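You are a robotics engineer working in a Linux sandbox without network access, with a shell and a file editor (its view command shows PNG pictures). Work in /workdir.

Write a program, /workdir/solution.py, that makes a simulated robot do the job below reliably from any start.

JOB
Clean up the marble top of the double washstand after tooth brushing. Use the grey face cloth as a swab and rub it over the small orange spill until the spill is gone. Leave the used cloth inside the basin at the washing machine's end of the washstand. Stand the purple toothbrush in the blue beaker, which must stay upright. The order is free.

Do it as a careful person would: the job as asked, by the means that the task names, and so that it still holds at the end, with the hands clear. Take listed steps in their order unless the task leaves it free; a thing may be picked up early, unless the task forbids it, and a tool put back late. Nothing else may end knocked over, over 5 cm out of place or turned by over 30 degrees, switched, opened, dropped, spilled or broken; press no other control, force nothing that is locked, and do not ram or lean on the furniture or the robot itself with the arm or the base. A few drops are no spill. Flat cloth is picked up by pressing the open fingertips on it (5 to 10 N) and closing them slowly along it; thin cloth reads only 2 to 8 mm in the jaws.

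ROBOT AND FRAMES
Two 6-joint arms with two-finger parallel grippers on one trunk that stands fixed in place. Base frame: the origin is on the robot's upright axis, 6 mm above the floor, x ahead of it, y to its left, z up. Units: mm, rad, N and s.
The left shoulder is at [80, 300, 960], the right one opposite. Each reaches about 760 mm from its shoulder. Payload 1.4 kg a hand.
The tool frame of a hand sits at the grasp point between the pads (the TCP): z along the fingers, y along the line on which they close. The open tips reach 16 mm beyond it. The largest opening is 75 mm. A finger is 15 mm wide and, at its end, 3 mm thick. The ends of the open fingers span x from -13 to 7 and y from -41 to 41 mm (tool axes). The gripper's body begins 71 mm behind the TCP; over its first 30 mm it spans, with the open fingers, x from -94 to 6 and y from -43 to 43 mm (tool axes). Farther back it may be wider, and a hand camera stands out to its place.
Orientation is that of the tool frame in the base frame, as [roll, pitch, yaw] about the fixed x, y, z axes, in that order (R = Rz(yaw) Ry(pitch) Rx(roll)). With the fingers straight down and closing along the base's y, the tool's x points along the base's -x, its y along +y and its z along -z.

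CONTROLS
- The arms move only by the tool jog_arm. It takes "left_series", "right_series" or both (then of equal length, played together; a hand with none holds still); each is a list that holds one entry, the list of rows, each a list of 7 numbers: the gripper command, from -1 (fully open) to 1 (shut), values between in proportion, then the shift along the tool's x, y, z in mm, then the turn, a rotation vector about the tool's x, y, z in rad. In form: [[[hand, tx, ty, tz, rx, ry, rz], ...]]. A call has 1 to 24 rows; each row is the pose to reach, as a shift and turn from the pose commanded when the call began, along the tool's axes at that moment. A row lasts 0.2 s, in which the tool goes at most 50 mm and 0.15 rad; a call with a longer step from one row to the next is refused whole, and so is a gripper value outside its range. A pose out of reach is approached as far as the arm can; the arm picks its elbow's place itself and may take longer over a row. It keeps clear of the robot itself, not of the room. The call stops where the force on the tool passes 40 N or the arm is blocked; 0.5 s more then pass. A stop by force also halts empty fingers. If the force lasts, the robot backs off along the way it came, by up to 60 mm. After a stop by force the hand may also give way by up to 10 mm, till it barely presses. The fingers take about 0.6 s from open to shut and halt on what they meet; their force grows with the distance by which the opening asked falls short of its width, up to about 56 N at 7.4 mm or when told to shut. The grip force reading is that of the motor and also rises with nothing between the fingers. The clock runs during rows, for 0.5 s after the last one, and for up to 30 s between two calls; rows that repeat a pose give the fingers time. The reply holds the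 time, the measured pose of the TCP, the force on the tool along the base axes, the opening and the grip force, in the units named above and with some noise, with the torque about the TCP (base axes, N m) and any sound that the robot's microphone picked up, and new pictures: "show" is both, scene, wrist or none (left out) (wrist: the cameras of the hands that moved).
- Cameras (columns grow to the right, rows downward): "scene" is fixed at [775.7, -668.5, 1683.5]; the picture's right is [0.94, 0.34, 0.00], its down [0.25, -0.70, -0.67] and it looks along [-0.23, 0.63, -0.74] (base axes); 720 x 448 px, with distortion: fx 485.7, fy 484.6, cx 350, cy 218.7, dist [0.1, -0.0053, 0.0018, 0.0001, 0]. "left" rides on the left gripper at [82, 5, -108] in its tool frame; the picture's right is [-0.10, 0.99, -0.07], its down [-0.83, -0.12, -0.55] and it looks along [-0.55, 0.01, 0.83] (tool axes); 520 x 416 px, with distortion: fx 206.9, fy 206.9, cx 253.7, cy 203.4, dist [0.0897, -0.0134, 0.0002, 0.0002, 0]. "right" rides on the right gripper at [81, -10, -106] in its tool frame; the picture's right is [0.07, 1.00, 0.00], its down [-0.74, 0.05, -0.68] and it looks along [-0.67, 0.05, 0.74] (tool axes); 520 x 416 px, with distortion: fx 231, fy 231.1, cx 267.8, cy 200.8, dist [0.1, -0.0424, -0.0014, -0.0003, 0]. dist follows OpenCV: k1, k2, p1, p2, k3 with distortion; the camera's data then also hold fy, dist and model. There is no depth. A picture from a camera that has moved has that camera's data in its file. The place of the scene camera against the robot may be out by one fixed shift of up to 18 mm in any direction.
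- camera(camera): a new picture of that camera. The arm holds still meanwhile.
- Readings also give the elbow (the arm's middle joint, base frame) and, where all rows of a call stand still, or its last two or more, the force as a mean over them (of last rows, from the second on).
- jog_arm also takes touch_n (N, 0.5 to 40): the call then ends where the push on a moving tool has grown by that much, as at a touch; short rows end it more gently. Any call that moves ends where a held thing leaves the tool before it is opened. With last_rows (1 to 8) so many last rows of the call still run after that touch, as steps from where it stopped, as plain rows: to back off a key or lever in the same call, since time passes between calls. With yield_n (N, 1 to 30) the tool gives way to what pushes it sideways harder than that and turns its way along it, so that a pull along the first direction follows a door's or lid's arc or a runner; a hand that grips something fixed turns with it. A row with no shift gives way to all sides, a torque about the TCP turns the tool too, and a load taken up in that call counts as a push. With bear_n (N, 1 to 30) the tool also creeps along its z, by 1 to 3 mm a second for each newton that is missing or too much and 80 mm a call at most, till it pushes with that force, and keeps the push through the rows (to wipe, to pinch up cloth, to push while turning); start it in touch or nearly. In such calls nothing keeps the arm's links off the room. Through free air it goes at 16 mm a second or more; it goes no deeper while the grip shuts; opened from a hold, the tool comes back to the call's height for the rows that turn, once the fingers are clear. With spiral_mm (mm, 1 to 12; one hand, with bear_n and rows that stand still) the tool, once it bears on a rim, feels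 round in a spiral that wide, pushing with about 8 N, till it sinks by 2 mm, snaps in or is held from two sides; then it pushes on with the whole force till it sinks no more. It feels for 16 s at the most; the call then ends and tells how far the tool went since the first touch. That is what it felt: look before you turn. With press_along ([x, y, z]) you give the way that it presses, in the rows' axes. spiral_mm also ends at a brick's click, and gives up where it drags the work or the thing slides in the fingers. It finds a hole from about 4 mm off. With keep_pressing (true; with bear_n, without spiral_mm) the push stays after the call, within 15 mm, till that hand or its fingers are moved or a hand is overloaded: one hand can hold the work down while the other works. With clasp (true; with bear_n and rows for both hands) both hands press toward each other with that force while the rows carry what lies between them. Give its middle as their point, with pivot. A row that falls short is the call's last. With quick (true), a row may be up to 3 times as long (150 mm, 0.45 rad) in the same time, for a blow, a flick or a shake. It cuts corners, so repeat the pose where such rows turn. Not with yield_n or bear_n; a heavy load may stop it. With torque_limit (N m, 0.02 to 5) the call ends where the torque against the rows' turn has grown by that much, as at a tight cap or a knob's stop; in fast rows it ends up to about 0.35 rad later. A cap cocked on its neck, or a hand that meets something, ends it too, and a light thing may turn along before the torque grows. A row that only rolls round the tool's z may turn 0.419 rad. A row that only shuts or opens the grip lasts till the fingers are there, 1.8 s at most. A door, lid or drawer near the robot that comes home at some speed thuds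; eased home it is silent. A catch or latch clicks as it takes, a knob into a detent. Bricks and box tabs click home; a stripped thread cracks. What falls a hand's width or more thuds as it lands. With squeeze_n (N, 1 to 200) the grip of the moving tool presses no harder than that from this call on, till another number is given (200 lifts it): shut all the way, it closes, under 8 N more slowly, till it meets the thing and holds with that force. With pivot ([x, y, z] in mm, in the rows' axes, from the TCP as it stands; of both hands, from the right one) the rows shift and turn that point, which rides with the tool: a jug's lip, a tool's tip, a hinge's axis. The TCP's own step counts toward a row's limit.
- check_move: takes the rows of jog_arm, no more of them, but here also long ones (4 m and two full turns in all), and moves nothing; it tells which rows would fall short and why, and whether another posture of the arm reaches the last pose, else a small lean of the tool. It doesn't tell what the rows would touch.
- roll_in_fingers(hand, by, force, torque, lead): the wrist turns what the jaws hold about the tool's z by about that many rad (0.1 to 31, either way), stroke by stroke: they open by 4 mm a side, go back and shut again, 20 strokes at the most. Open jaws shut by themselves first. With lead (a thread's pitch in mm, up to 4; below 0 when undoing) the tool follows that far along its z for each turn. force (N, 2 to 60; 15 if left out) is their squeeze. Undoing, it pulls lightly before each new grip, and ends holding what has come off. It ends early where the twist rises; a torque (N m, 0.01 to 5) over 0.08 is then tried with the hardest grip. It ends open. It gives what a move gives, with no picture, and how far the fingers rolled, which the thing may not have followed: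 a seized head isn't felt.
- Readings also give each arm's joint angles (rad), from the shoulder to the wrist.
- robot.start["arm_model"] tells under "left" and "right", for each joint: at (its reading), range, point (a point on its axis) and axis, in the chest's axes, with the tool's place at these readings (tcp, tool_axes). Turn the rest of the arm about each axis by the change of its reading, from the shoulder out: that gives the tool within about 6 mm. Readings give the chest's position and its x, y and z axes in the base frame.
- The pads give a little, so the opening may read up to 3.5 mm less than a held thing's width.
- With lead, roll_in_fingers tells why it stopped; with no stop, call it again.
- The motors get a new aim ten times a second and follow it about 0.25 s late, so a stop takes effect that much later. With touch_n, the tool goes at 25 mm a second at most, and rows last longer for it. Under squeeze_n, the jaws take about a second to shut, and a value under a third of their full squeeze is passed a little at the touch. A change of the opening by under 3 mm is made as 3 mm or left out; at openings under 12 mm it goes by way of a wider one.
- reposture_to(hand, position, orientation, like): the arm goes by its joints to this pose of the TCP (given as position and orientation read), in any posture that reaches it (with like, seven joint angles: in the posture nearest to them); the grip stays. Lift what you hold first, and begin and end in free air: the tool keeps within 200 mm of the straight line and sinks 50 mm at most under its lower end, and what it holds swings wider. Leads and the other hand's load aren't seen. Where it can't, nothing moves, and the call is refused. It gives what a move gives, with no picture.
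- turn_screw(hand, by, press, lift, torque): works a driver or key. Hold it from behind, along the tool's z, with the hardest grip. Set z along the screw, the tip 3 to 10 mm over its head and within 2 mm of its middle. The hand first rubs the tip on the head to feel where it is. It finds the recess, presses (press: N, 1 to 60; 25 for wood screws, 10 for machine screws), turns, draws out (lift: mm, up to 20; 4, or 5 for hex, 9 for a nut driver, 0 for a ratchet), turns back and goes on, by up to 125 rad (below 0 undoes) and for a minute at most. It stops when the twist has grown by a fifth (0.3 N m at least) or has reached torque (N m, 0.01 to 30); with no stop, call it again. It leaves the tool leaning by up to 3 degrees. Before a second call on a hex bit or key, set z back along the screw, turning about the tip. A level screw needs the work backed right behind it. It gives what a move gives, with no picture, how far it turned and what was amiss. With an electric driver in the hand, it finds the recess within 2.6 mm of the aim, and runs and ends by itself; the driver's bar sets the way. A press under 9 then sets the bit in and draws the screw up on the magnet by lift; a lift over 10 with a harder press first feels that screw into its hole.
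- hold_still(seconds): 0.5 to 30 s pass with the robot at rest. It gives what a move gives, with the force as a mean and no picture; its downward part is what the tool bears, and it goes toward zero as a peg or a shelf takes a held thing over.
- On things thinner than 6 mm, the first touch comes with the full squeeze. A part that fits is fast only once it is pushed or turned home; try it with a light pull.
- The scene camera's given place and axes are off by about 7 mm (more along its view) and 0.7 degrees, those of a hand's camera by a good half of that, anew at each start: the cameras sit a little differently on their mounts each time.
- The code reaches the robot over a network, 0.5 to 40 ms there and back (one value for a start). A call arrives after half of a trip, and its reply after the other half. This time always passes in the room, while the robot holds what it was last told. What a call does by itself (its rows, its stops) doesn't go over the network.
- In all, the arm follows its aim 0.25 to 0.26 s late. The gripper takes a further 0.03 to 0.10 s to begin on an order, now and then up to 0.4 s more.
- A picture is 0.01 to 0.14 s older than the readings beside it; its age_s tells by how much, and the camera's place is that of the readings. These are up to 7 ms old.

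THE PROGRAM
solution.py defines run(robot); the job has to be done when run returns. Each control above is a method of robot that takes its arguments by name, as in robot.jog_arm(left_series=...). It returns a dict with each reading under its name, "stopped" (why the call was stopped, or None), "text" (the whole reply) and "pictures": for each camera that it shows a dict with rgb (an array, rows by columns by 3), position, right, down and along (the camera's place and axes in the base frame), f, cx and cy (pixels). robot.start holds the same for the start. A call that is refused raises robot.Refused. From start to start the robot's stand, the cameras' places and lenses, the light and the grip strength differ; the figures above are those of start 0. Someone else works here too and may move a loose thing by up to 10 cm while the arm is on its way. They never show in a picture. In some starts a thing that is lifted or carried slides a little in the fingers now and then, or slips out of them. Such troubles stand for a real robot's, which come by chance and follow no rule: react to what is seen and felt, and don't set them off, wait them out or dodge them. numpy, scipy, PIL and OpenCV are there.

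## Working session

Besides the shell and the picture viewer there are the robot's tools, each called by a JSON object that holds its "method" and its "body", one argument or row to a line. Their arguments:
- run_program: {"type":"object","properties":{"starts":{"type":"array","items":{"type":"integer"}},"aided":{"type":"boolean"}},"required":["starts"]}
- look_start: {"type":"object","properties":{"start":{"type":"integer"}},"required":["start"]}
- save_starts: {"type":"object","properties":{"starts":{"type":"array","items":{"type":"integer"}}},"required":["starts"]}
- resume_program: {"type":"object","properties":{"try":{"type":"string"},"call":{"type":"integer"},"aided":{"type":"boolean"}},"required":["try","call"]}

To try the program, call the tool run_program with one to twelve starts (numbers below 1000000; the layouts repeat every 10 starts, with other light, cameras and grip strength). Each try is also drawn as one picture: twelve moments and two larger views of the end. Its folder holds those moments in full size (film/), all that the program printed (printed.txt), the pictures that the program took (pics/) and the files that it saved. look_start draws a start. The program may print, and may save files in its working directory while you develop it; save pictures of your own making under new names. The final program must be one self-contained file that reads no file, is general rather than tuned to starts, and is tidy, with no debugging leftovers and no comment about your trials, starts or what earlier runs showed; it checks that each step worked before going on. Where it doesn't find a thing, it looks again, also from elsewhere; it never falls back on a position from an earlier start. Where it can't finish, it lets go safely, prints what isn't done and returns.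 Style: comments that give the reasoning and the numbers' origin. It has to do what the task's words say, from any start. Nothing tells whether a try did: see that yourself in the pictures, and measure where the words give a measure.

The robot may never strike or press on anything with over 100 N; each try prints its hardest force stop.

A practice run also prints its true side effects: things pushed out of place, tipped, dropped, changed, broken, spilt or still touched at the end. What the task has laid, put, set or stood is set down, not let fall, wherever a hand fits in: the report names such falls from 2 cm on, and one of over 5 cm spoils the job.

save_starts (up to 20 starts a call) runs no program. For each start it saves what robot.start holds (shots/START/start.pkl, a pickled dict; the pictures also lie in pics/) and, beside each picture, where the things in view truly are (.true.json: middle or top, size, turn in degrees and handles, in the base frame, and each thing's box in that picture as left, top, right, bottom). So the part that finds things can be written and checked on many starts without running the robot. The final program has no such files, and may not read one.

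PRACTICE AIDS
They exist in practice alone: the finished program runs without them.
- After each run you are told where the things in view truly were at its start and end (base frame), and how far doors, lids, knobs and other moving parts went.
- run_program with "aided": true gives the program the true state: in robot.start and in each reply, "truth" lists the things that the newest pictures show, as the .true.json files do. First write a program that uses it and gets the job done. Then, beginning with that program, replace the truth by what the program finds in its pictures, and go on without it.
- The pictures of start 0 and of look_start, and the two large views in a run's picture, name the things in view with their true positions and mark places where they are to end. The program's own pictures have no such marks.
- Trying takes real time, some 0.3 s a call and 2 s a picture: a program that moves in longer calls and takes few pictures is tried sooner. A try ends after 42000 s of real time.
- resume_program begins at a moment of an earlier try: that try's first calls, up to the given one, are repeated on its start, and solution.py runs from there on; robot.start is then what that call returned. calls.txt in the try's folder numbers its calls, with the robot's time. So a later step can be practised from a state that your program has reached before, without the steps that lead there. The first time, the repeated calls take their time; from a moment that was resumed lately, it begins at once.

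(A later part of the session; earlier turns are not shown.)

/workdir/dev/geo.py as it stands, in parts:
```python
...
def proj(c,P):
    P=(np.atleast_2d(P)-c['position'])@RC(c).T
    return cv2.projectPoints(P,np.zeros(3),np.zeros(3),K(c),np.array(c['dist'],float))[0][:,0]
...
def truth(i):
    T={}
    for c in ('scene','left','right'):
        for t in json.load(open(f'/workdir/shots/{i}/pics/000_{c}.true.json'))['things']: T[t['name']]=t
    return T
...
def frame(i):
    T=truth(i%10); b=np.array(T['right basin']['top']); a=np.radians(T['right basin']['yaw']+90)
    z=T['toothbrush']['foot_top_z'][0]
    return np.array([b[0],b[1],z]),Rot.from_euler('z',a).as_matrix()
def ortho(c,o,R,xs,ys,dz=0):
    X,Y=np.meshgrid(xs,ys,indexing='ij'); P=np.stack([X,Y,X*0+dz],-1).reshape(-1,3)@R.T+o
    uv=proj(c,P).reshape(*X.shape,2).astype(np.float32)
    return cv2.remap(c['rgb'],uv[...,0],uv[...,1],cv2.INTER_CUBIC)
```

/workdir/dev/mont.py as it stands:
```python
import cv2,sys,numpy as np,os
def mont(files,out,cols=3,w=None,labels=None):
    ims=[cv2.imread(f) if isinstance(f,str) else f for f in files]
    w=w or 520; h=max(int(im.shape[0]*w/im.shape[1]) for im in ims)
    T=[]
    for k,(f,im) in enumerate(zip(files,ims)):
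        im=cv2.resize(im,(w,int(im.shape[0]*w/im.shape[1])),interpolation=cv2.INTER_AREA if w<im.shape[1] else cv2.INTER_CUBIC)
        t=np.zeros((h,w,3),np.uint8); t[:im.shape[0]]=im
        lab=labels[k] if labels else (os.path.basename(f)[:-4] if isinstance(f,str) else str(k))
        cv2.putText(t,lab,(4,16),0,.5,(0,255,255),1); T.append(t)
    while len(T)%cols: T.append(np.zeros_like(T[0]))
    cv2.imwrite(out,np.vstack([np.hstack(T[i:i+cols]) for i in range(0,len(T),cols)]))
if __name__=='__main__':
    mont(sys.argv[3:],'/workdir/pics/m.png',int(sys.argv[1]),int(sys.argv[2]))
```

{"method": "run_program", "body": {
  "starts": [100,101,102,103,104,105,106,107,108,109]
}}

```text
start 100: the program ran to its end; ended at 169 s after 115 calls; force stops 0; side effects: none; picture: runs/022_start100/film.png
truly, at the start (base frame, mm): grey face cloth middle [441.0, -315.0, 862.0], its own corners [[398.0, -251.0, 824.0], [398.0, -382.0, 823.0], [509.0, -373.0, 871.0], [502.0, -244.0, 871.0]], 75% lying open; right basin top [654.0, -308.0, 738.0], turned -87.0 degrees; toothbrush middle [410.0, 174.0, 867.0], turned -89.0 degrees; rinsing beaker middle [739.0, 83.0, 912.0], turned -72.0 degrees; right basin stopper middle [674.0, -307.0, 751.0], slid to 15.0 (shut 0.0, open 15.0); top vanity drawer middle [576.0, 68.0, 745.0], slid to 0.0 (shut 0.0, open 336.0); left basin stopper middle [637.0, 462.0, 751.0], slid to 15.0 (shut 0.0, open 15.0); right basin tap lever middle [806.0, -322.0, 1000.0], turned to -0.0 degrees (shut 0.0, open 28.0)
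truly, at the end (base frame, mm): grey face cloth middle [668.0, -236.0, 750.0], its own corners [[628.0, -295.0, 738.0], [692.0, -291.0, 734.0], [648.0, -176.0, 756.0], [619.0, -225.0, 746.0]], 42% lying open; right basin top [654.0, -308.0, 738.0], turned -87.0 degrees; toothbrush middle [716.0, 91.0, 943.0], turned 163.0 degrees; rinsing beaker middle [739.0, 83.0, 912.0], turned -72.0 degrees
truly, parts that move: right basin stopper slides from 0 (shut) to 15 (open) mm: 15 at the start, 15 to 15 on the way, 15 at the end; top vanity drawer slides from 0 (shut) to 336 (open) mm: 0 at the start, 0 to 0 on the way, 0 at the end; left basin stopper slides from 0 (shut) to 15 (open) mm: 15 at the start, 15 to 15 on the way, 15 at the end; right basin tap lever turns from 0 (shut) to 28 (open) degrees: -0 at the start, -0 to -0 on the way, -0 at the end; left basin tap lever turns from 0 (shut) to 28 (open) degrees: -0 at the start, -0 to -0 on the way, -0 at the end; second vanity drawer slides from 0 (shut) to 336 (open) mm: 0 at the start, 0 to 0 on the way, 0 at the end; lavender soap pump slides from 0 (shut) to 12 (open) mm: -0 at the start, -0 to -0 on the way, -0 at the end; left basin tap head turns from -60 (shut) to 60 (open) degrees: 58 at the start, 58 to 58 on the way, 58 at the end

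start 101: the program ran to its end; ended at 160 s after 109 calls; force stops 0; side effects: none; picture: runs/022_start101/film.png
truly, at the start (base frame, mm): grey face cloth middle [377.0, -242.0, 876.0], its own corners [[332.0, -180.0, 838.0], [335.0, -310.0, 837.0], [447.0, -299.0, 885.0], [436.0, -170.0, 886.0]], 75% lying open; right basin top [589.0, -229.0, 753.0], turned -86.0 degrees; toothbrush middle [339.0, 228.0, 882.0], turned -79.0 degrees; rinsing beaker middle [671.0, 153.0, 926.0], turned -80.0 degrees; right basin stopper middle [609.0, -228.0, 765.0], slid to 15.0 (shut 0.0, open 15.0); left basin stopper middle [551.0, 540.0, 765.0], slid to 15.0 (shut 0.0, open 15.0)
truly, at the end (base frame, mm): grey face cloth middle [569.0, -202.0, 772.0], its own corners [[564.0, -284.0, 754.0], [611.0, -251.0, 770.0], [597.0, -123.0, 775.0], [534.0, -152.0, 764.0]], 38% lying open; right basin top [589.0, -229.0, 753.0], turned -86.0 degrees; toothbrush middle [647.0, 154.0, 957.0], turned 180.0 degrees; rinsing beaker middle [671.0, 153.0, 926.0], turned -80.0 degrees; top vanity drawer middle [501.0, 145.0, 759.0], slid to 0.0 (shut 0.0, open 336.0)
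truly, parts that move: right basin stopper slides from 0 (shut) to 15 (open) mm: 15 at the start, 15 to 15 on the way, 15 at the end; left basin stopper slides from 0 (shut) to 15 (open) mm: 15 at the start, 15 to 15 on the way, 15 at the end; top vanity drawer slides from 0 (shut) to 336 (open) mm: 0 at the start, 0 to 0 on the way, 0 at the end; right basin tap lever turns from 0 (shut) to 28 (open) degrees: -0 at the start, -0 to -0 on the way, -0 at the end; second vanity drawer slides from 0 (shut) to 336 (open) mm: 0 at the start, 0 to 0 on the way, 0 at the end; lavender soap pump slides from 0 (shut) to 12 (open) mm: -0 at the start, -0 to -0 on the way, -0 at the end; left basin tap lever turns from 0 (shut) to 28 (open) degrees: -0 at the start, -0 to -0 on the way, -0 at the end; right basin tap head turns from -60 (shut) to 60 (open) degrees: 22 at the start, 22 to 22 on the way, 22 at the end

start 102: the program ran to its end; ended at 186 s after 124 calls; force stops 0; side effects: none; picture: runs/022_start102/film.png
truly, at the start (base frame, mm): grey face cloth middle [429.0, -365.0, 863.0], its own corners [[391.0, -299.0, 825.0], [381.0, -429.0, 824.0], [493.0, -429.0, 872.0], [496.0, -300.0, 872.0]], 75% lying open; right basin top [642.0, -375.0, 739.0], turned -92.0 degrees; toothbrush middle [436.0, 103.0, 868.0], turned -87.0 degrees; rinsing beaker middle [754.0, -19.0, 913.0], turned -93.0 degrees; right basin stopper middle [662.0, -375.0, 752.0], slid to 15.0 (shut 0.0, open 15.0); left basin stopper middle [683.0, 394.0, 752.0], slid to 15.0 (shut 0.0, open 15.0); top vanity drawer middle [592.0, 6.0, 746.0], slid to 0.0 (shut 0.0, open 336.0); right basin tap lever middle [793.0, -400.0, 1001.0], turned to -0.0 degrees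 (shut 0.0, open 28.0)
truly, at the end (base frame, mm): grey face cloth middle [630.0, -329.0, 750.0], its own corners [[608.0, -369.0, 740.0], [646.0, -358.0, 735.0], [656.0, -260.0, 750.0], [618.0, -283.0, 747.0]], 31% lying open; right basin top [642.0, -375.0, 739.0], turned -92.0 degrees; toothbrush middle [733.0, -31.0, 944.0], turned -161.0 degrees; rinsing beaker middle [754.0, -19.0, 913.0], turned -93.0 degrees
truly, parts that move: right basin stopper slides from 0 (shut) to 15 (open) mm: 15 at the start, 15 to 15 on the way, 15 at the end; left basin stopper slides from 0 (shut) to 15 (open) mm: 15 at the start, 15 to 15 on the way, 15 at the end; top vanity drawer slides from 0 (shut) to 336 (open) mm: 0 at the start, 0 to 0 on the way, 0 at the end; right basin tap lever turns from 0 (shut) to 28 (open) degrees: -0 at the start, -0 to -0 on the way, -0 at the end; left basin tap lever turns from 0 (shut) to 28 (open) degrees: -0 at the start, -0 to -0 on the way, -0 at the end; second vanity drawer slides from 0 (shut) to 336 (open) mm: 0 at the start, 0 to 0 on the way, 0 at the end; lavender soap pump slides from 0 (shut) to 12 (open) mm: -0 at the start, -0 to -0 on the way, -0 at the end; right basin tap head turns from -60 (shut) to 60 (open) degrees: 22 at the start, 22 to 22 on the way, 22 at the end

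start 103: the program ran to its end; ended at 167 s after 112 calls; force stops 0; side effects: none; picture: runs/022_start103/film.png
truly, at the start (base frame, mm): grey face cloth middle [388.0, -477.0, 877.0], its own corners [[353.0, -410.0, 839.0], [337.0, -539.0, 838.0], [449.0, -544.0, 886.0], [457.0, -415.0, 886.0]], 75% lying open; right basin top [600.0, -496.0, 753.0], turned -94.0 degrees; toothbrush middle [427.0, 29.0, 882.0], turned -85.0 degrees; rinsing beaker middle [724.0, -119.0, 927.0], turned -111.0 degrees; top vanity drawer middle [568.0, -114.0, 760.0], slid to 0.0 (shut 0.0, open 336.0); left basin stopper middle [676.0, 270.0, 766.0], slid to 15.0 (shut 0.0, open 15.0); right basin stopper middle [620.0, -498.0, 766.0], slid to 15.0 (shut 0.0, open 15.0); second vanity drawer middle [558.0, -113.0, 577.0], slid to 0.0 (shut 0.0, open 336.0)
truly, at the end (base frame, mm): grey face cloth middle [584.0, -444.0, 768.0], its own corners [[542.0, -512.0, 760.0], [576.0, -484.0, 752.0], [615.0, -438.0, 763.0], [573.0, -368.0, 772.0]], 40% lying open; right basin top [600.0, -496.0, 753.0], turned -94.0 degrees; toothbrush middle [702.0, -127.0, 958.0], turned -160.0 degrees; rinsing beaker middle [724.0, -119.0, 927.0], turned -111.0 degrees
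truly, parts that move: top vanity drawer slides from 0 (shut) to 336 (open) mm: 0 at the start, 0 to 0 on the way, 0 at the end; left basin stopper slides from 0 (shut) to 15 (open) mm: 15 at the start, 15 to 15 on the way, 15 at the end; right basin stopper slides from 0 (shut) to 15 (open) mm: 15 at the start, 15 to 15 on the way, 15 at the end; second vanity drawer slides from 0 (shut) to 336 (open) mm: 0 at the start, 0 to 0 on the way, 0 at the end; left basin tap lever turns from 0 (shut) to 28 (open) degrees: -0 at the start, -0 to -0 on the way, -0 at the end; lavender soap pump slides from 0 (shut) to 12 (open) mm: -0 at the start, -0 to -0 on the way, -0 at the end; left basin tap head turns from -60 (shut) to 60 (open) degrees: 58 at the start, 58 to 58 on the way, 58 at the end; right basin tap lever turns from 0 (shut) to 28 (open) degrees: -0 at the start, -0 to -0 on the way, -0 at the end

start 104: the program ran to its end; ended at 167 s after 110 calls; force stops 0; side effects: none; picture: runs/022_start104/film.png
truly, at the start (base frame, mm): grey face cloth middle [378.0, -247.0, 873.0], its own corners [[335.0, -184.0, 834.0], [333.0, -314.0, 834.0], [445.0, -307.0, 881.0], [439.0, -178.0, 882.0]], 75% lying open; right basin top [590.0, -243.0, 749.0], turned -88.0 degrees; toothbrush middle [352.0, 238.0, 878.0], turned -90.0 degrees; rinsing beaker middle [678.0, 157.0, 923.0], turned -99.0 degrees; top vanity drawer middle [515.0, 134.0, 756.0], slid to 0.0 (shut 0.0, open 336.0); right basin stopper middle [610.0, -242.0, 761.0], slid to 15.0 (shut 0.0, open 15.0); second vanity drawer middle [506.0, 134.0, 572.0], slid to 0.0 (shut 0.0, open 336.0)
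truly, at the end (base frame, mm): grey face cloth middle [590.0, -223.0, 762.0], its own corners [[530.0, -282.0, 758.0], [655.0, -270.0, 750.0], [605.0, -148.0, 766.0], [598.0, -150.0, 753.0]], 55% lying open; right basin top [590.0, -243.0, 749.0], turned -88.0 degrees; toothbrush middle [655.0, 162.0, 953.0], turned 171.0 degrees; rinsing beaker middle [678.0, 157.0, 923.0], turned -98.0 degrees; top vanity drawer middle [515.0, 134.0, 756.0], slid to 0.0 (shut 0.0, open 336.0)
truly, parts that move: top vanity drawer slides from 0 (shut) to 336 (open) mm: 0 at the start, 0 to 0 on the way, 0 at the end; right basin stopper slides from 0 (shut) to 15 (open) mm: 15 at the start, 15 to 15 on the way, 15 at the end; second vanity drawer slides from 0 (shut) to 336 (open) mm: 0 at the start, 0 to 0 on the way, 0 at the end; right basin tap lever turns from 0 (shut) to 28 (open) degrees: -0 at the start, -0 to -0 on the way, -0 at the end; left basin stopper slides from 0 (shut) to 15 (open) mm: 15 at the start, 15 to 15 on the way, 15 at the end; lavender soap pump slides from 0 (shut) to 12 (open) mm: -0 at the start, -0 to -0 on the way, -0 at the end; left basin tap lever turns from 0 (shut) to 28 (open) degrees: -0 at the start, -0 to -0 on the way, -0 at the end; right basin tap head turns from -60 (shut) to 60 (open) degrees: 22 at the start, 22 to 22 on the way, 22 at the end

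start 105: the program ran to its end; ended at 174 s after 113 calls; force stops 0; side effects: none; picture: runs/022_start105/film.png
truly, at the start (base frame, mm): grey face cloth middle [451.0, -275.0, 861.0], its own corners [[410.0, -211.0, 822.0], [405.0, -341.0, 822.0], [517.0, -337.0, 869.0], [515.0, -208.0, 870.0]], 75% lying open; right basin top [663.0, -277.0, 737.0], turned -89.0 degrees; toothbrush middle [441.0, 191.0, 866.0], turned -94.0 degrees; rinsing beaker middle [777.0, 84.0, 911.0], turned -101.0 degrees; top vanity drawer middle [600.0, 102.0, 744.0], slid to 0.0 (shut 0.0, open 336.0); right basin stopper middle [683.0, -277.0, 749.0], slid to 15.0 (shut 0.0, open 15.0); left basin stopper middle [677.0, 493.0, 749.0], slid to 15.0 (shut 0.0, open 15.0); second vanity drawer middle [590.0, 102.0, 561.0], slid to 0.0 (shut 0.0, open 336.0); right basin tap lever middle [815.0, -297.0, 999.0], turned to -0.0 degrees (shut 0.0, open 28.0)
truly, at the end (base frame, mm): grey face cloth middle [650.0, -228.0, 757.0], its own corners [[641.0, -249.0, 737.0], [663.0, -264.0, 764.0], [666.0, -156.0, 751.0], [625.0, -169.0, 752.0]], 38% lying open; right basin top [663.0, -277.0, 737.0], turned -89.0 degrees; toothbrush middle [754.0, 92.0, 941.0], turned 163.0 degrees; rinsing beaker middle [777.0, 85.0, 911.0], turned -101.0 degrees
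truly, parts that move: top vanity drawer slides from 0 (shut) to 336 (open) mm: 0 at the start, 0 to 0 on the way, 0 at the end; right basin stopper slides from 0 (shut) to 15 (open) mm: 15 at the start, 15 to 15 on the way, 15 at the end; left basin stopper slides from 0 (shut) to 15 (open) mm: 15 at the start, 15 to 15 on the way, 15 at the end; second vanity drawer slides from 0 (shut) to 336 (open) mm: 0 at the start, 0 to 0 on the way, 0 at the end; right basin tap lever turns from 0 (shut) to 28 (open) degrees: -0 at the start, -0 to -0 on the way, -0 at the end; left basin tap lever turns from 0 (shut) to 28 (open) degrees: -0 at the start, -0 to -0 on the way, -0 at the end; lavender soap pump slides from 0 (shut) to 12 (open) mm: -0 at the start, -0 to -0 on the way, -0 at the end; right basin tap head turns from -60 (shut) to 60 (open) degrees: 22 at the start, 22 to 22 on the way, 22 at the end

start 106: the program ran to its end; ended at 171 s after 110 calls; force stops 0; side effects: none; picture: runs/022_start106/film.png
truly, at the start (base frame, mm): grey face cloth middle [386.0, -587.0, 895.0], its own corners [[399.0, -575.0, 890.0], [370.0, -653.0, 878.0], [361.0, -625.0, 876.0], [442.0, -551.0, 883.0]], 39% lying open; right basin top [593.0, -584.0, 753.0], turned -90.0 degrees; toothbrush middle [385.0, -71.0, 882.0], turned -90.0 degrees; rinsing beaker middle [705.0, -189.0, 926.0], turned -89.0 degrees; top vanity drawer middle [535.0, -204.0, 760.0], slid to 0.0 (shut 0.0, open 336.0); second vanity drawer middle [525.0, -204.0, 576.0], slid to 0.0 (shut 0.0, open 336.0); right basin stopper middle [613.0, -584.0, 765.0], slid to 15.0 (shut 0.0, open 15.0)
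truly, at the end (base frame, mm): grey face cloth middle [588.0, -548.0, 766.0], its own corners [[632.0, -518.0, 755.0], [592.0, -567.0, 749.0], [581.0, -584.0, 753.0], [616.0, -487.0, 776.0]], 26% lying open; right basin top [593.0, -584.0, 753.0], turned -90.0 degrees; toothbrush middle [682.0, -192.0, 957.0], turned -172.0 degrees; rinsing beaker middle [706.0, -188.0, 926.0], turned -89.0 degrees; nail lamp sixty seconds button middle [501.0, 659.0, 972.0], slid to -0.0 (shut 0.0, open 3.0); top vanity drawer middle [535.0, -204.0, 760.0], slid to 0.0 (shut 0.0, open 336.0); nail lamp thirty seconds button middle [502.0, 709.0, 972.0], slid to -0.0 (shut 0.0, open 3.0)
truly, parts that move: top vanity drawer slides from 0 (shut) to 336 (open) mm: 0 at the start, 0 to 0 on the way, 0 at the end; second vanity drawer slides from 0 (shut) to 336 (open) mm: 0 at the start, 0 to 0 on the way, 0 at the end; right basin stopper slides from 0 (shut) to 15 (open) mm: 15 at the start, 15 to 15 on the way, 15 at the end; nail lamp sixty seconds button slides from 0 (shut) to 3 (open) mm: -0 at the start, -0 to -0 on the way, -0 at the end; left basin tap lever turns from 0 (shut) to 28 (open) degrees: -0 at the start, -0 to -0 on the way, -0 at the end; left basin stopper slides from 0 (shut) to 15 (open) mm: 15 at the start, 15 to 15 on the way, 15 at the end; lavender soap pump slides from 0 (shut) to 12 (open) mm: -0 at the start, -0 to -0 on the way, -0 at the end; left basin tap head turns from -60 (shut) to 60 (open) degrees: 58 at the start, 58 to 58 on the way, 58 at the end

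start 107: the program ran to its end; ended at 201 s after 146 calls; force stops 0; side effects: none; picture: runs/022_start107/film.png
truly, at the start (base frame, mm): grey face cloth middle [450.0, -222.0, 860.0], its own corners [[417.0, -153.0, 822.0], [397.0, -282.0, 821.0], [508.0, -291.0, 869.0], [521.0, -162.0, 870.0]], 75% lying open; right basin top [661.0, -248.0, 737.0], turned -96.0 degrees; toothbrush middle [514.0, 272.0, 866.0], turned -81.0 degrees; rinsing beaker middle [795.0, 117.0, 910.0], turned -93.0 degrees; right basin stopper middle [681.0, -251.0, 749.0], slid to 15.0 (shut 0.0, open 15.0); top vanity drawer middle [641.0, 135.0, 743.0], slid to 0.0 (shut 0.0, open 336.0); right basin tap lever middle [810.0, -285.0, 998.0], turned to -0.0 degrees (shut 0.0, open 28.0); second vanity drawer middle [632.0, 136.0, 560.0], slid to 0.0 (shut 0.0, open 336.0)
truly, at the end (base frame, mm): grey face cloth middle [632.0, -202.0, 749.0], its own corners [[618.0, -207.0, 740.0], [635.0, -246.0, 736.0], [655.0, -132.0, 750.0], [639.0, -159.0, 744.0]], 35% lying open; right basin top [661.0, -248.0, 737.0], turned -96.0 degrees; toothbrush middle [774.0, 118.0, 944.0], turned 170.0 degrees; rinsing beaker middle [795.0, 117.0, 910.0], turned -93.0 degrees
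truly, parts that move: right basin stopper slides from 0 (shut) to 15 (open) mm: 15 at the start, 15 to 15 on the way, 15 at the end; top vanity drawer slides from 0 (shut) to 336 (open) mm: 0 at the start, 0 to 0 on the way, 0 at the end; right basin tap lever turns from 0 (shut) to 28 (open) degrees: -0 at the start, -0 to -0 on the way, -0 at the end; second vanity drawer slides from 0 (shut) to 336 (open) mm: 0 at the start, 0 to 0 on the way, 0 at the end; left basin stopper slides from 0 (shut) to 15 (open) mm: 15 at the start, 15 to 15 on the way, 15 at the end; lavender soap pump slides from 0 (shut) to 12 (open) mm: -0 at the start, -0 to -0 on the way, -0 at the end; left basin tap lever turns from 0 (shut) to 28 (open) degrees: -0 at the start, -0 to -0 on the way, -0 at the end; right basin tap head turns from -60 (shut) to 60 (open) degrees: 22 at the start, 22 to 22 on the way, 22 at the end
Trouble: stopped in row 3 (left hand): the held thing left the tool; the commanded pose is now the measured one.

start 108: the program ran to its end; ended at 184 s after 122 calls; force stops 0; side effects: none; picture: runs/022_start108/film.png
truly, at the start (base frame, mm): grey face cloth middle [452.0, -266.0, 860.0], its own corners [[405.0, -206.0, 822.0], [412.0, -336.0, 821.0], [523.0, -321.0, 869.0], [508.0, -192.0, 869.0]], 75% lying open; right basin top [663.0, -246.0, 736.0], turned -84.0 degrees; toothbrush middle [385.0, 223.0, 865.0], turned -84.0 degrees; rinsing beaker middle [712.0, 156.0, 910.0], turned -76.0 degrees; top vanity drawer middle [562.0, 124.0, 743.0], slid to 0.0 (shut 0.0, open 336.0); right basin stopper middle [683.0, -244.0, 749.0], slid to 15.0 (shut 0.0, open 15.0); left basin stopper middle [598.0, 521.0, 749.0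], slid to 15.0 (shut 0.0, open 15.0); second vanity drawer middle [552.0, 123.0, 560.0], slid to 0.0 (shut 0.0, open 336.0); left basin tap lever middle [760.0, 463.0, 998.0], turned to -0.0 degrees (shut 0.0, open 28.0); right basin tap lever middle [816.0, -251.0, 998.0], turned to -0.0 degrees (shut 0.0, open 28.0)
truly, at the end (base frame, mm): grey face cloth middle [645.0, -204.0, 748.0], its own corners [[655.0, -250.0, 734.0], [695.0, -221.0, 738.0], [640.0, -123.0, 752.0], [621.0, -195.0, 739.0]], 37% lying open; right basin top [663.0, -246.0, 736.0], turned -84.0 degrees; toothbrush middle [689.0, 161.0, 940.0], turned 169.0 degrees; rinsing beaker middle [712.0, 156.0, 910.0], turned -76.0 degrees
truly, parts that move: top vanity drawer slides from 0 (shut) to 336 (open) mm: 0 at the start, 0 to 0 on the way, 0 at the end; right basin stopper slides from 0 (shut) to 15 (open) mm: 15 at the start, 15 to 15 on the way, 15 at the end; left basin stopper slides from 0 (shut) to 15 (open) mm: 15 at the start, 15 to 15 on the way, 15 at the end; second vanity drawer slides from 0 (shut) to 336 (open) mm: 0 at the start, 0 to 0 on the way, 0 at the end; left basin tap lever turns from 0 (shut) to 28 (open) degrees: -0 at the start, -0 to -0 on the way, -0 at the end; right basin tap lever turns from 0 (shut) to 28 (open) degrees: -0 at the start, -0 to -0 on the way, -0 at the end; left basin tap head turns from -60 (shut) to 60 (open) degrees: 58 at the start, 58 to 58 on the way, 58 at the end; right basin tap head turns from -60 (shut) to 60 (open) degrees: 22 at the start, 22 to 22 on the way, 22 at the end

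start 109: the program ran to its end; ended at 170 s after 112 calls; force stops 0; side effects: none; picture: runs/022_start109/film.png
truly, at the start (base frame, mm): grey face cloth middle [434.0, -236.0, 879.0], its own corners [[509.0, -222.0, 890.0], [415.0, -310.0, 873.0], [427.0, -293.0, 873.0], [458.0, -167.0, 876.0]], 49% lying open; right basin top [657.0, -296.0, 748.0], turned -88.0 degrees; toothbrush middle [422.0, 206.0, 877.0], turned -90.0 degrees; rinsing beaker middle [773.0, 83.0, 922.0], turned -73.0 degrees; top vanity drawer middle [585.0, 82.0, 755.0], slid to 0.0 (shut 0.0, open 336.0); right basin stopper middle [677.0, -295.0, 760.0], slid to 15.0 (shut 0.0, open 15.0); left basin stopper middle [653.0, 474.0, 760.0], slid to 15.0 (shut 0.0, open 15.0); talc jar lid middle [552.0, -333.0, 506.0], turned -88.0 degrees
truly, at the end (base frame, mm): grey face cloth middle [635.0, -253.0, 764.0], its own corners [[654.0, -179.0, 760.0], [649.0, -235.0, 748.0], [660.0, -255.0, 756.0], [616.0, -238.0, 752.0]], 25% lying open; right basin top [657.0, -296.0, 748.0], turned -88.0 degrees; toothbrush middle [749.0, 89.0, 952.0], turned 167.0 degrees; rinsing beaker middle [773.0, 83.0, 922.0], turned -73.0 degrees
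truly, parts that move: top vanity drawer slides from 0 (shut) to 336 (open) mm: 0 at the start, 0 to 0 on the way, 0 at the end; right basin stopper slides from 0 (shut) to 15 (open) mm: 15 at the start, 15 to 15 on the way, 15 at the end; left basin stopper slides from 0 (shut) to 15 (open) mm: 15 at the start, 15 to 15 on the way, 15 at the end; second vanity drawer slides from 0 (shut) to 336 (open) mm: 0 at the start, 0 to 0 on the way, 0 at the end; left basin tap lever turns from 0 (shut) to 28 (open) degrees: -0 at the start, -0 to -0 on the way, -0 at the end; lavender soap pump slides from 0 (shut) to 12 (open) mm: -0 at the start, -0 to -0 on the way, -0 at the end; right basin tap lever turns from 0 (shut) to 28 (open) degrees: -0 at the start, -0 to -0 on the way, -0 at the end; left basin tap head turns from -60 (shut) to 60 (open) degrees: 58 at the start, 58 to 58 on the way, 58 at the end
```

```bash
cd /workdir/dev && cat > fin.py <<'EOF'
# checks runs of the clean build from their pics/ alone: spill before | after, beaker, basin
import sys,glob,json,os
import numpy as np,cv2
from geo import *
from mont import mont
def load(f):
    c=json.load(open(f[:-4]+'.json')); c['position']=np.array(c['position']); c['rgb']=cv2.imread(f); return c
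def orange(im):
    x=np.log(cv2.GaussianBlur(im.astype(np.float32),(0,0),2)+6); return x[...,2]-x[...,0]
def crop(c,P,mm,n=156):
    u,v=proj(c,P)[0]; r=int(mm*c['f']/((P-c['position'])@c['along'])); im=cv2.getRectSubPix(c['rgb'],(2*r,2*r),(float(u),float(v)))
    return cv2.resize(im,(n,n),interpolation=cv2.INTER_CUBIC)[::-1,::-1].copy()
ims=[];lab=[]
for d in sorted(sum((glob.glob('/workdir/runs/%s_*'%a) for a in sys.argv[1:]),[])):
    s=int(d.split('start')[1]); o,R=frame(s); sp=o+R@[-138,357,0]; T=truth(s%10)
    lefts=[load(f) for f in sorted(glob.glob(d+'/pics/*_left.png'))]; last=lefts[-1]
    first=next(c for c in lefts[1:] if np.linalg.norm(c['position']-last['position'])<25 and np.dot(c['along'],last['along'])>0.995)
    g=np.arange(-90,90,1.); a=ortho(first,sp,R,g,g); m=orange(a)-np.median(orange(a))>0.25
    n,l,st,ce=cv2.connectedComponentsWithStats(m.astype(np.uint8)); i=1+np.argmax(st[1:,4]); mid=sp+R@[ce[i][1]-90,ce[i][0]-90,0]
    g=np.arange(-78,78,1.); a,b=ortho(first,mid,R,g,g),ortho(last,mid,R,g,g); r=np.hypot(*np.meshgrid(g,g))
    ex=lambda im:(orange(im)[r<50].max()-np.median(orange(im)[(r>45)&(r<65)]))
    hand=sorted(glob.glob(d+'/pics/*_left.png')+glob.glob(d+'/pics/*_right.png')); bk=np.array(T['rinsing beaker']['middle'])
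    cs=[load(f) for f in hand]; ks=[i for i,c in enumerate(cs) if np.allclose(c['position'],first['position'])][0]
    near=[c for c in cs[:ks] if np.linalg.norm(c['position']-bk)<470 and abs(proj(c,bk)[0][0]-260)<70 and abs(proj(c,bk)[0][1]-110)<70][-1]
    basin=load(sorted(glob.glob(d+'/pics/*_right.png'))[-1])
    print(s,'spill area %d mm2, orange over marble before %.2f after %.3f'%(st[i,4],ex(a),ex(b)))
    br=lambda im:np.uint8(np.clip(im*(150/np.median(im)),0,255))
    ims+=[br(a),br(b),br(crop(near,bk+[0,0,40],105)),br(crop(basin,np.array(T['right basin']['top']),190))]; lab+=[f'{s} before','after','','']
mont(ims,'/workdir/pics/m.png',8,156,lab)
EOF
python3 fin.py 022
```

```text
Traceback (most recent call last):
  File "/workdir/dev/fin.py", line 22, in <module>
    hand=sorted(glob.glob(d+'/pics/*_left.png')+glob.glob(d+'/pics/*_right.png')); bk=np.array(T['rinsing beaker']['middle'])
                                                                                               ~~~~~~~~~~~~~~~~~~~^^^^^^^^^^
KeyError: 'middle'
```

View /workdir/pics/m.png

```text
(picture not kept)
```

```bash
cd /workdir/dev && python3 -c "
from geo import *
print(truth(0)['rinsing beaker'])" && sed -i "s/T\['rinsing beaker'\]\['middle'\]/next(T['rinsing beaker'][k] for k in ('middle','centre','center','position','at') if k in T['rinsing beaker'])/" fin.py && python3 fin.py 022
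```

```text
{'name': 'rinsing beaker', 'centre': [739.0, 83.0, 912.0], 'size': [80.0, 78.0, 105.0], 'yaw': -72.0, 'tilt': 0, 'foot_top_z': [859.0, 965.0], 'box': [489, 361, 544, 423]}
100 spill area 3195 mm2, orange over marble before 1.00 after 0.045
101 spill area 1927 mm2, orange over marble before 0.72 after 0.028
102 spill area 2324 mm2, orange over marble before 0.91 after 0.032
103 spill area 2113 mm2, orange over marble before 0.64 after 0.031
104 spill area 2889 mm2, orange over marble before 0.86 after 0.043
105 spill area 3292 mm2, orange over marble before 0.83 after 0.028
106 spill area 2232 mm2, orange over marble before 0.70 after 0.032
107 spill area 2526 mm2, orange over marble before 0.77 after 0.022
108 spill area 2655 mm2, orange over marble before 1.05 after 0.027
109 spill area 1955 mm2, orange over marble before 0.74 after 0.028
```

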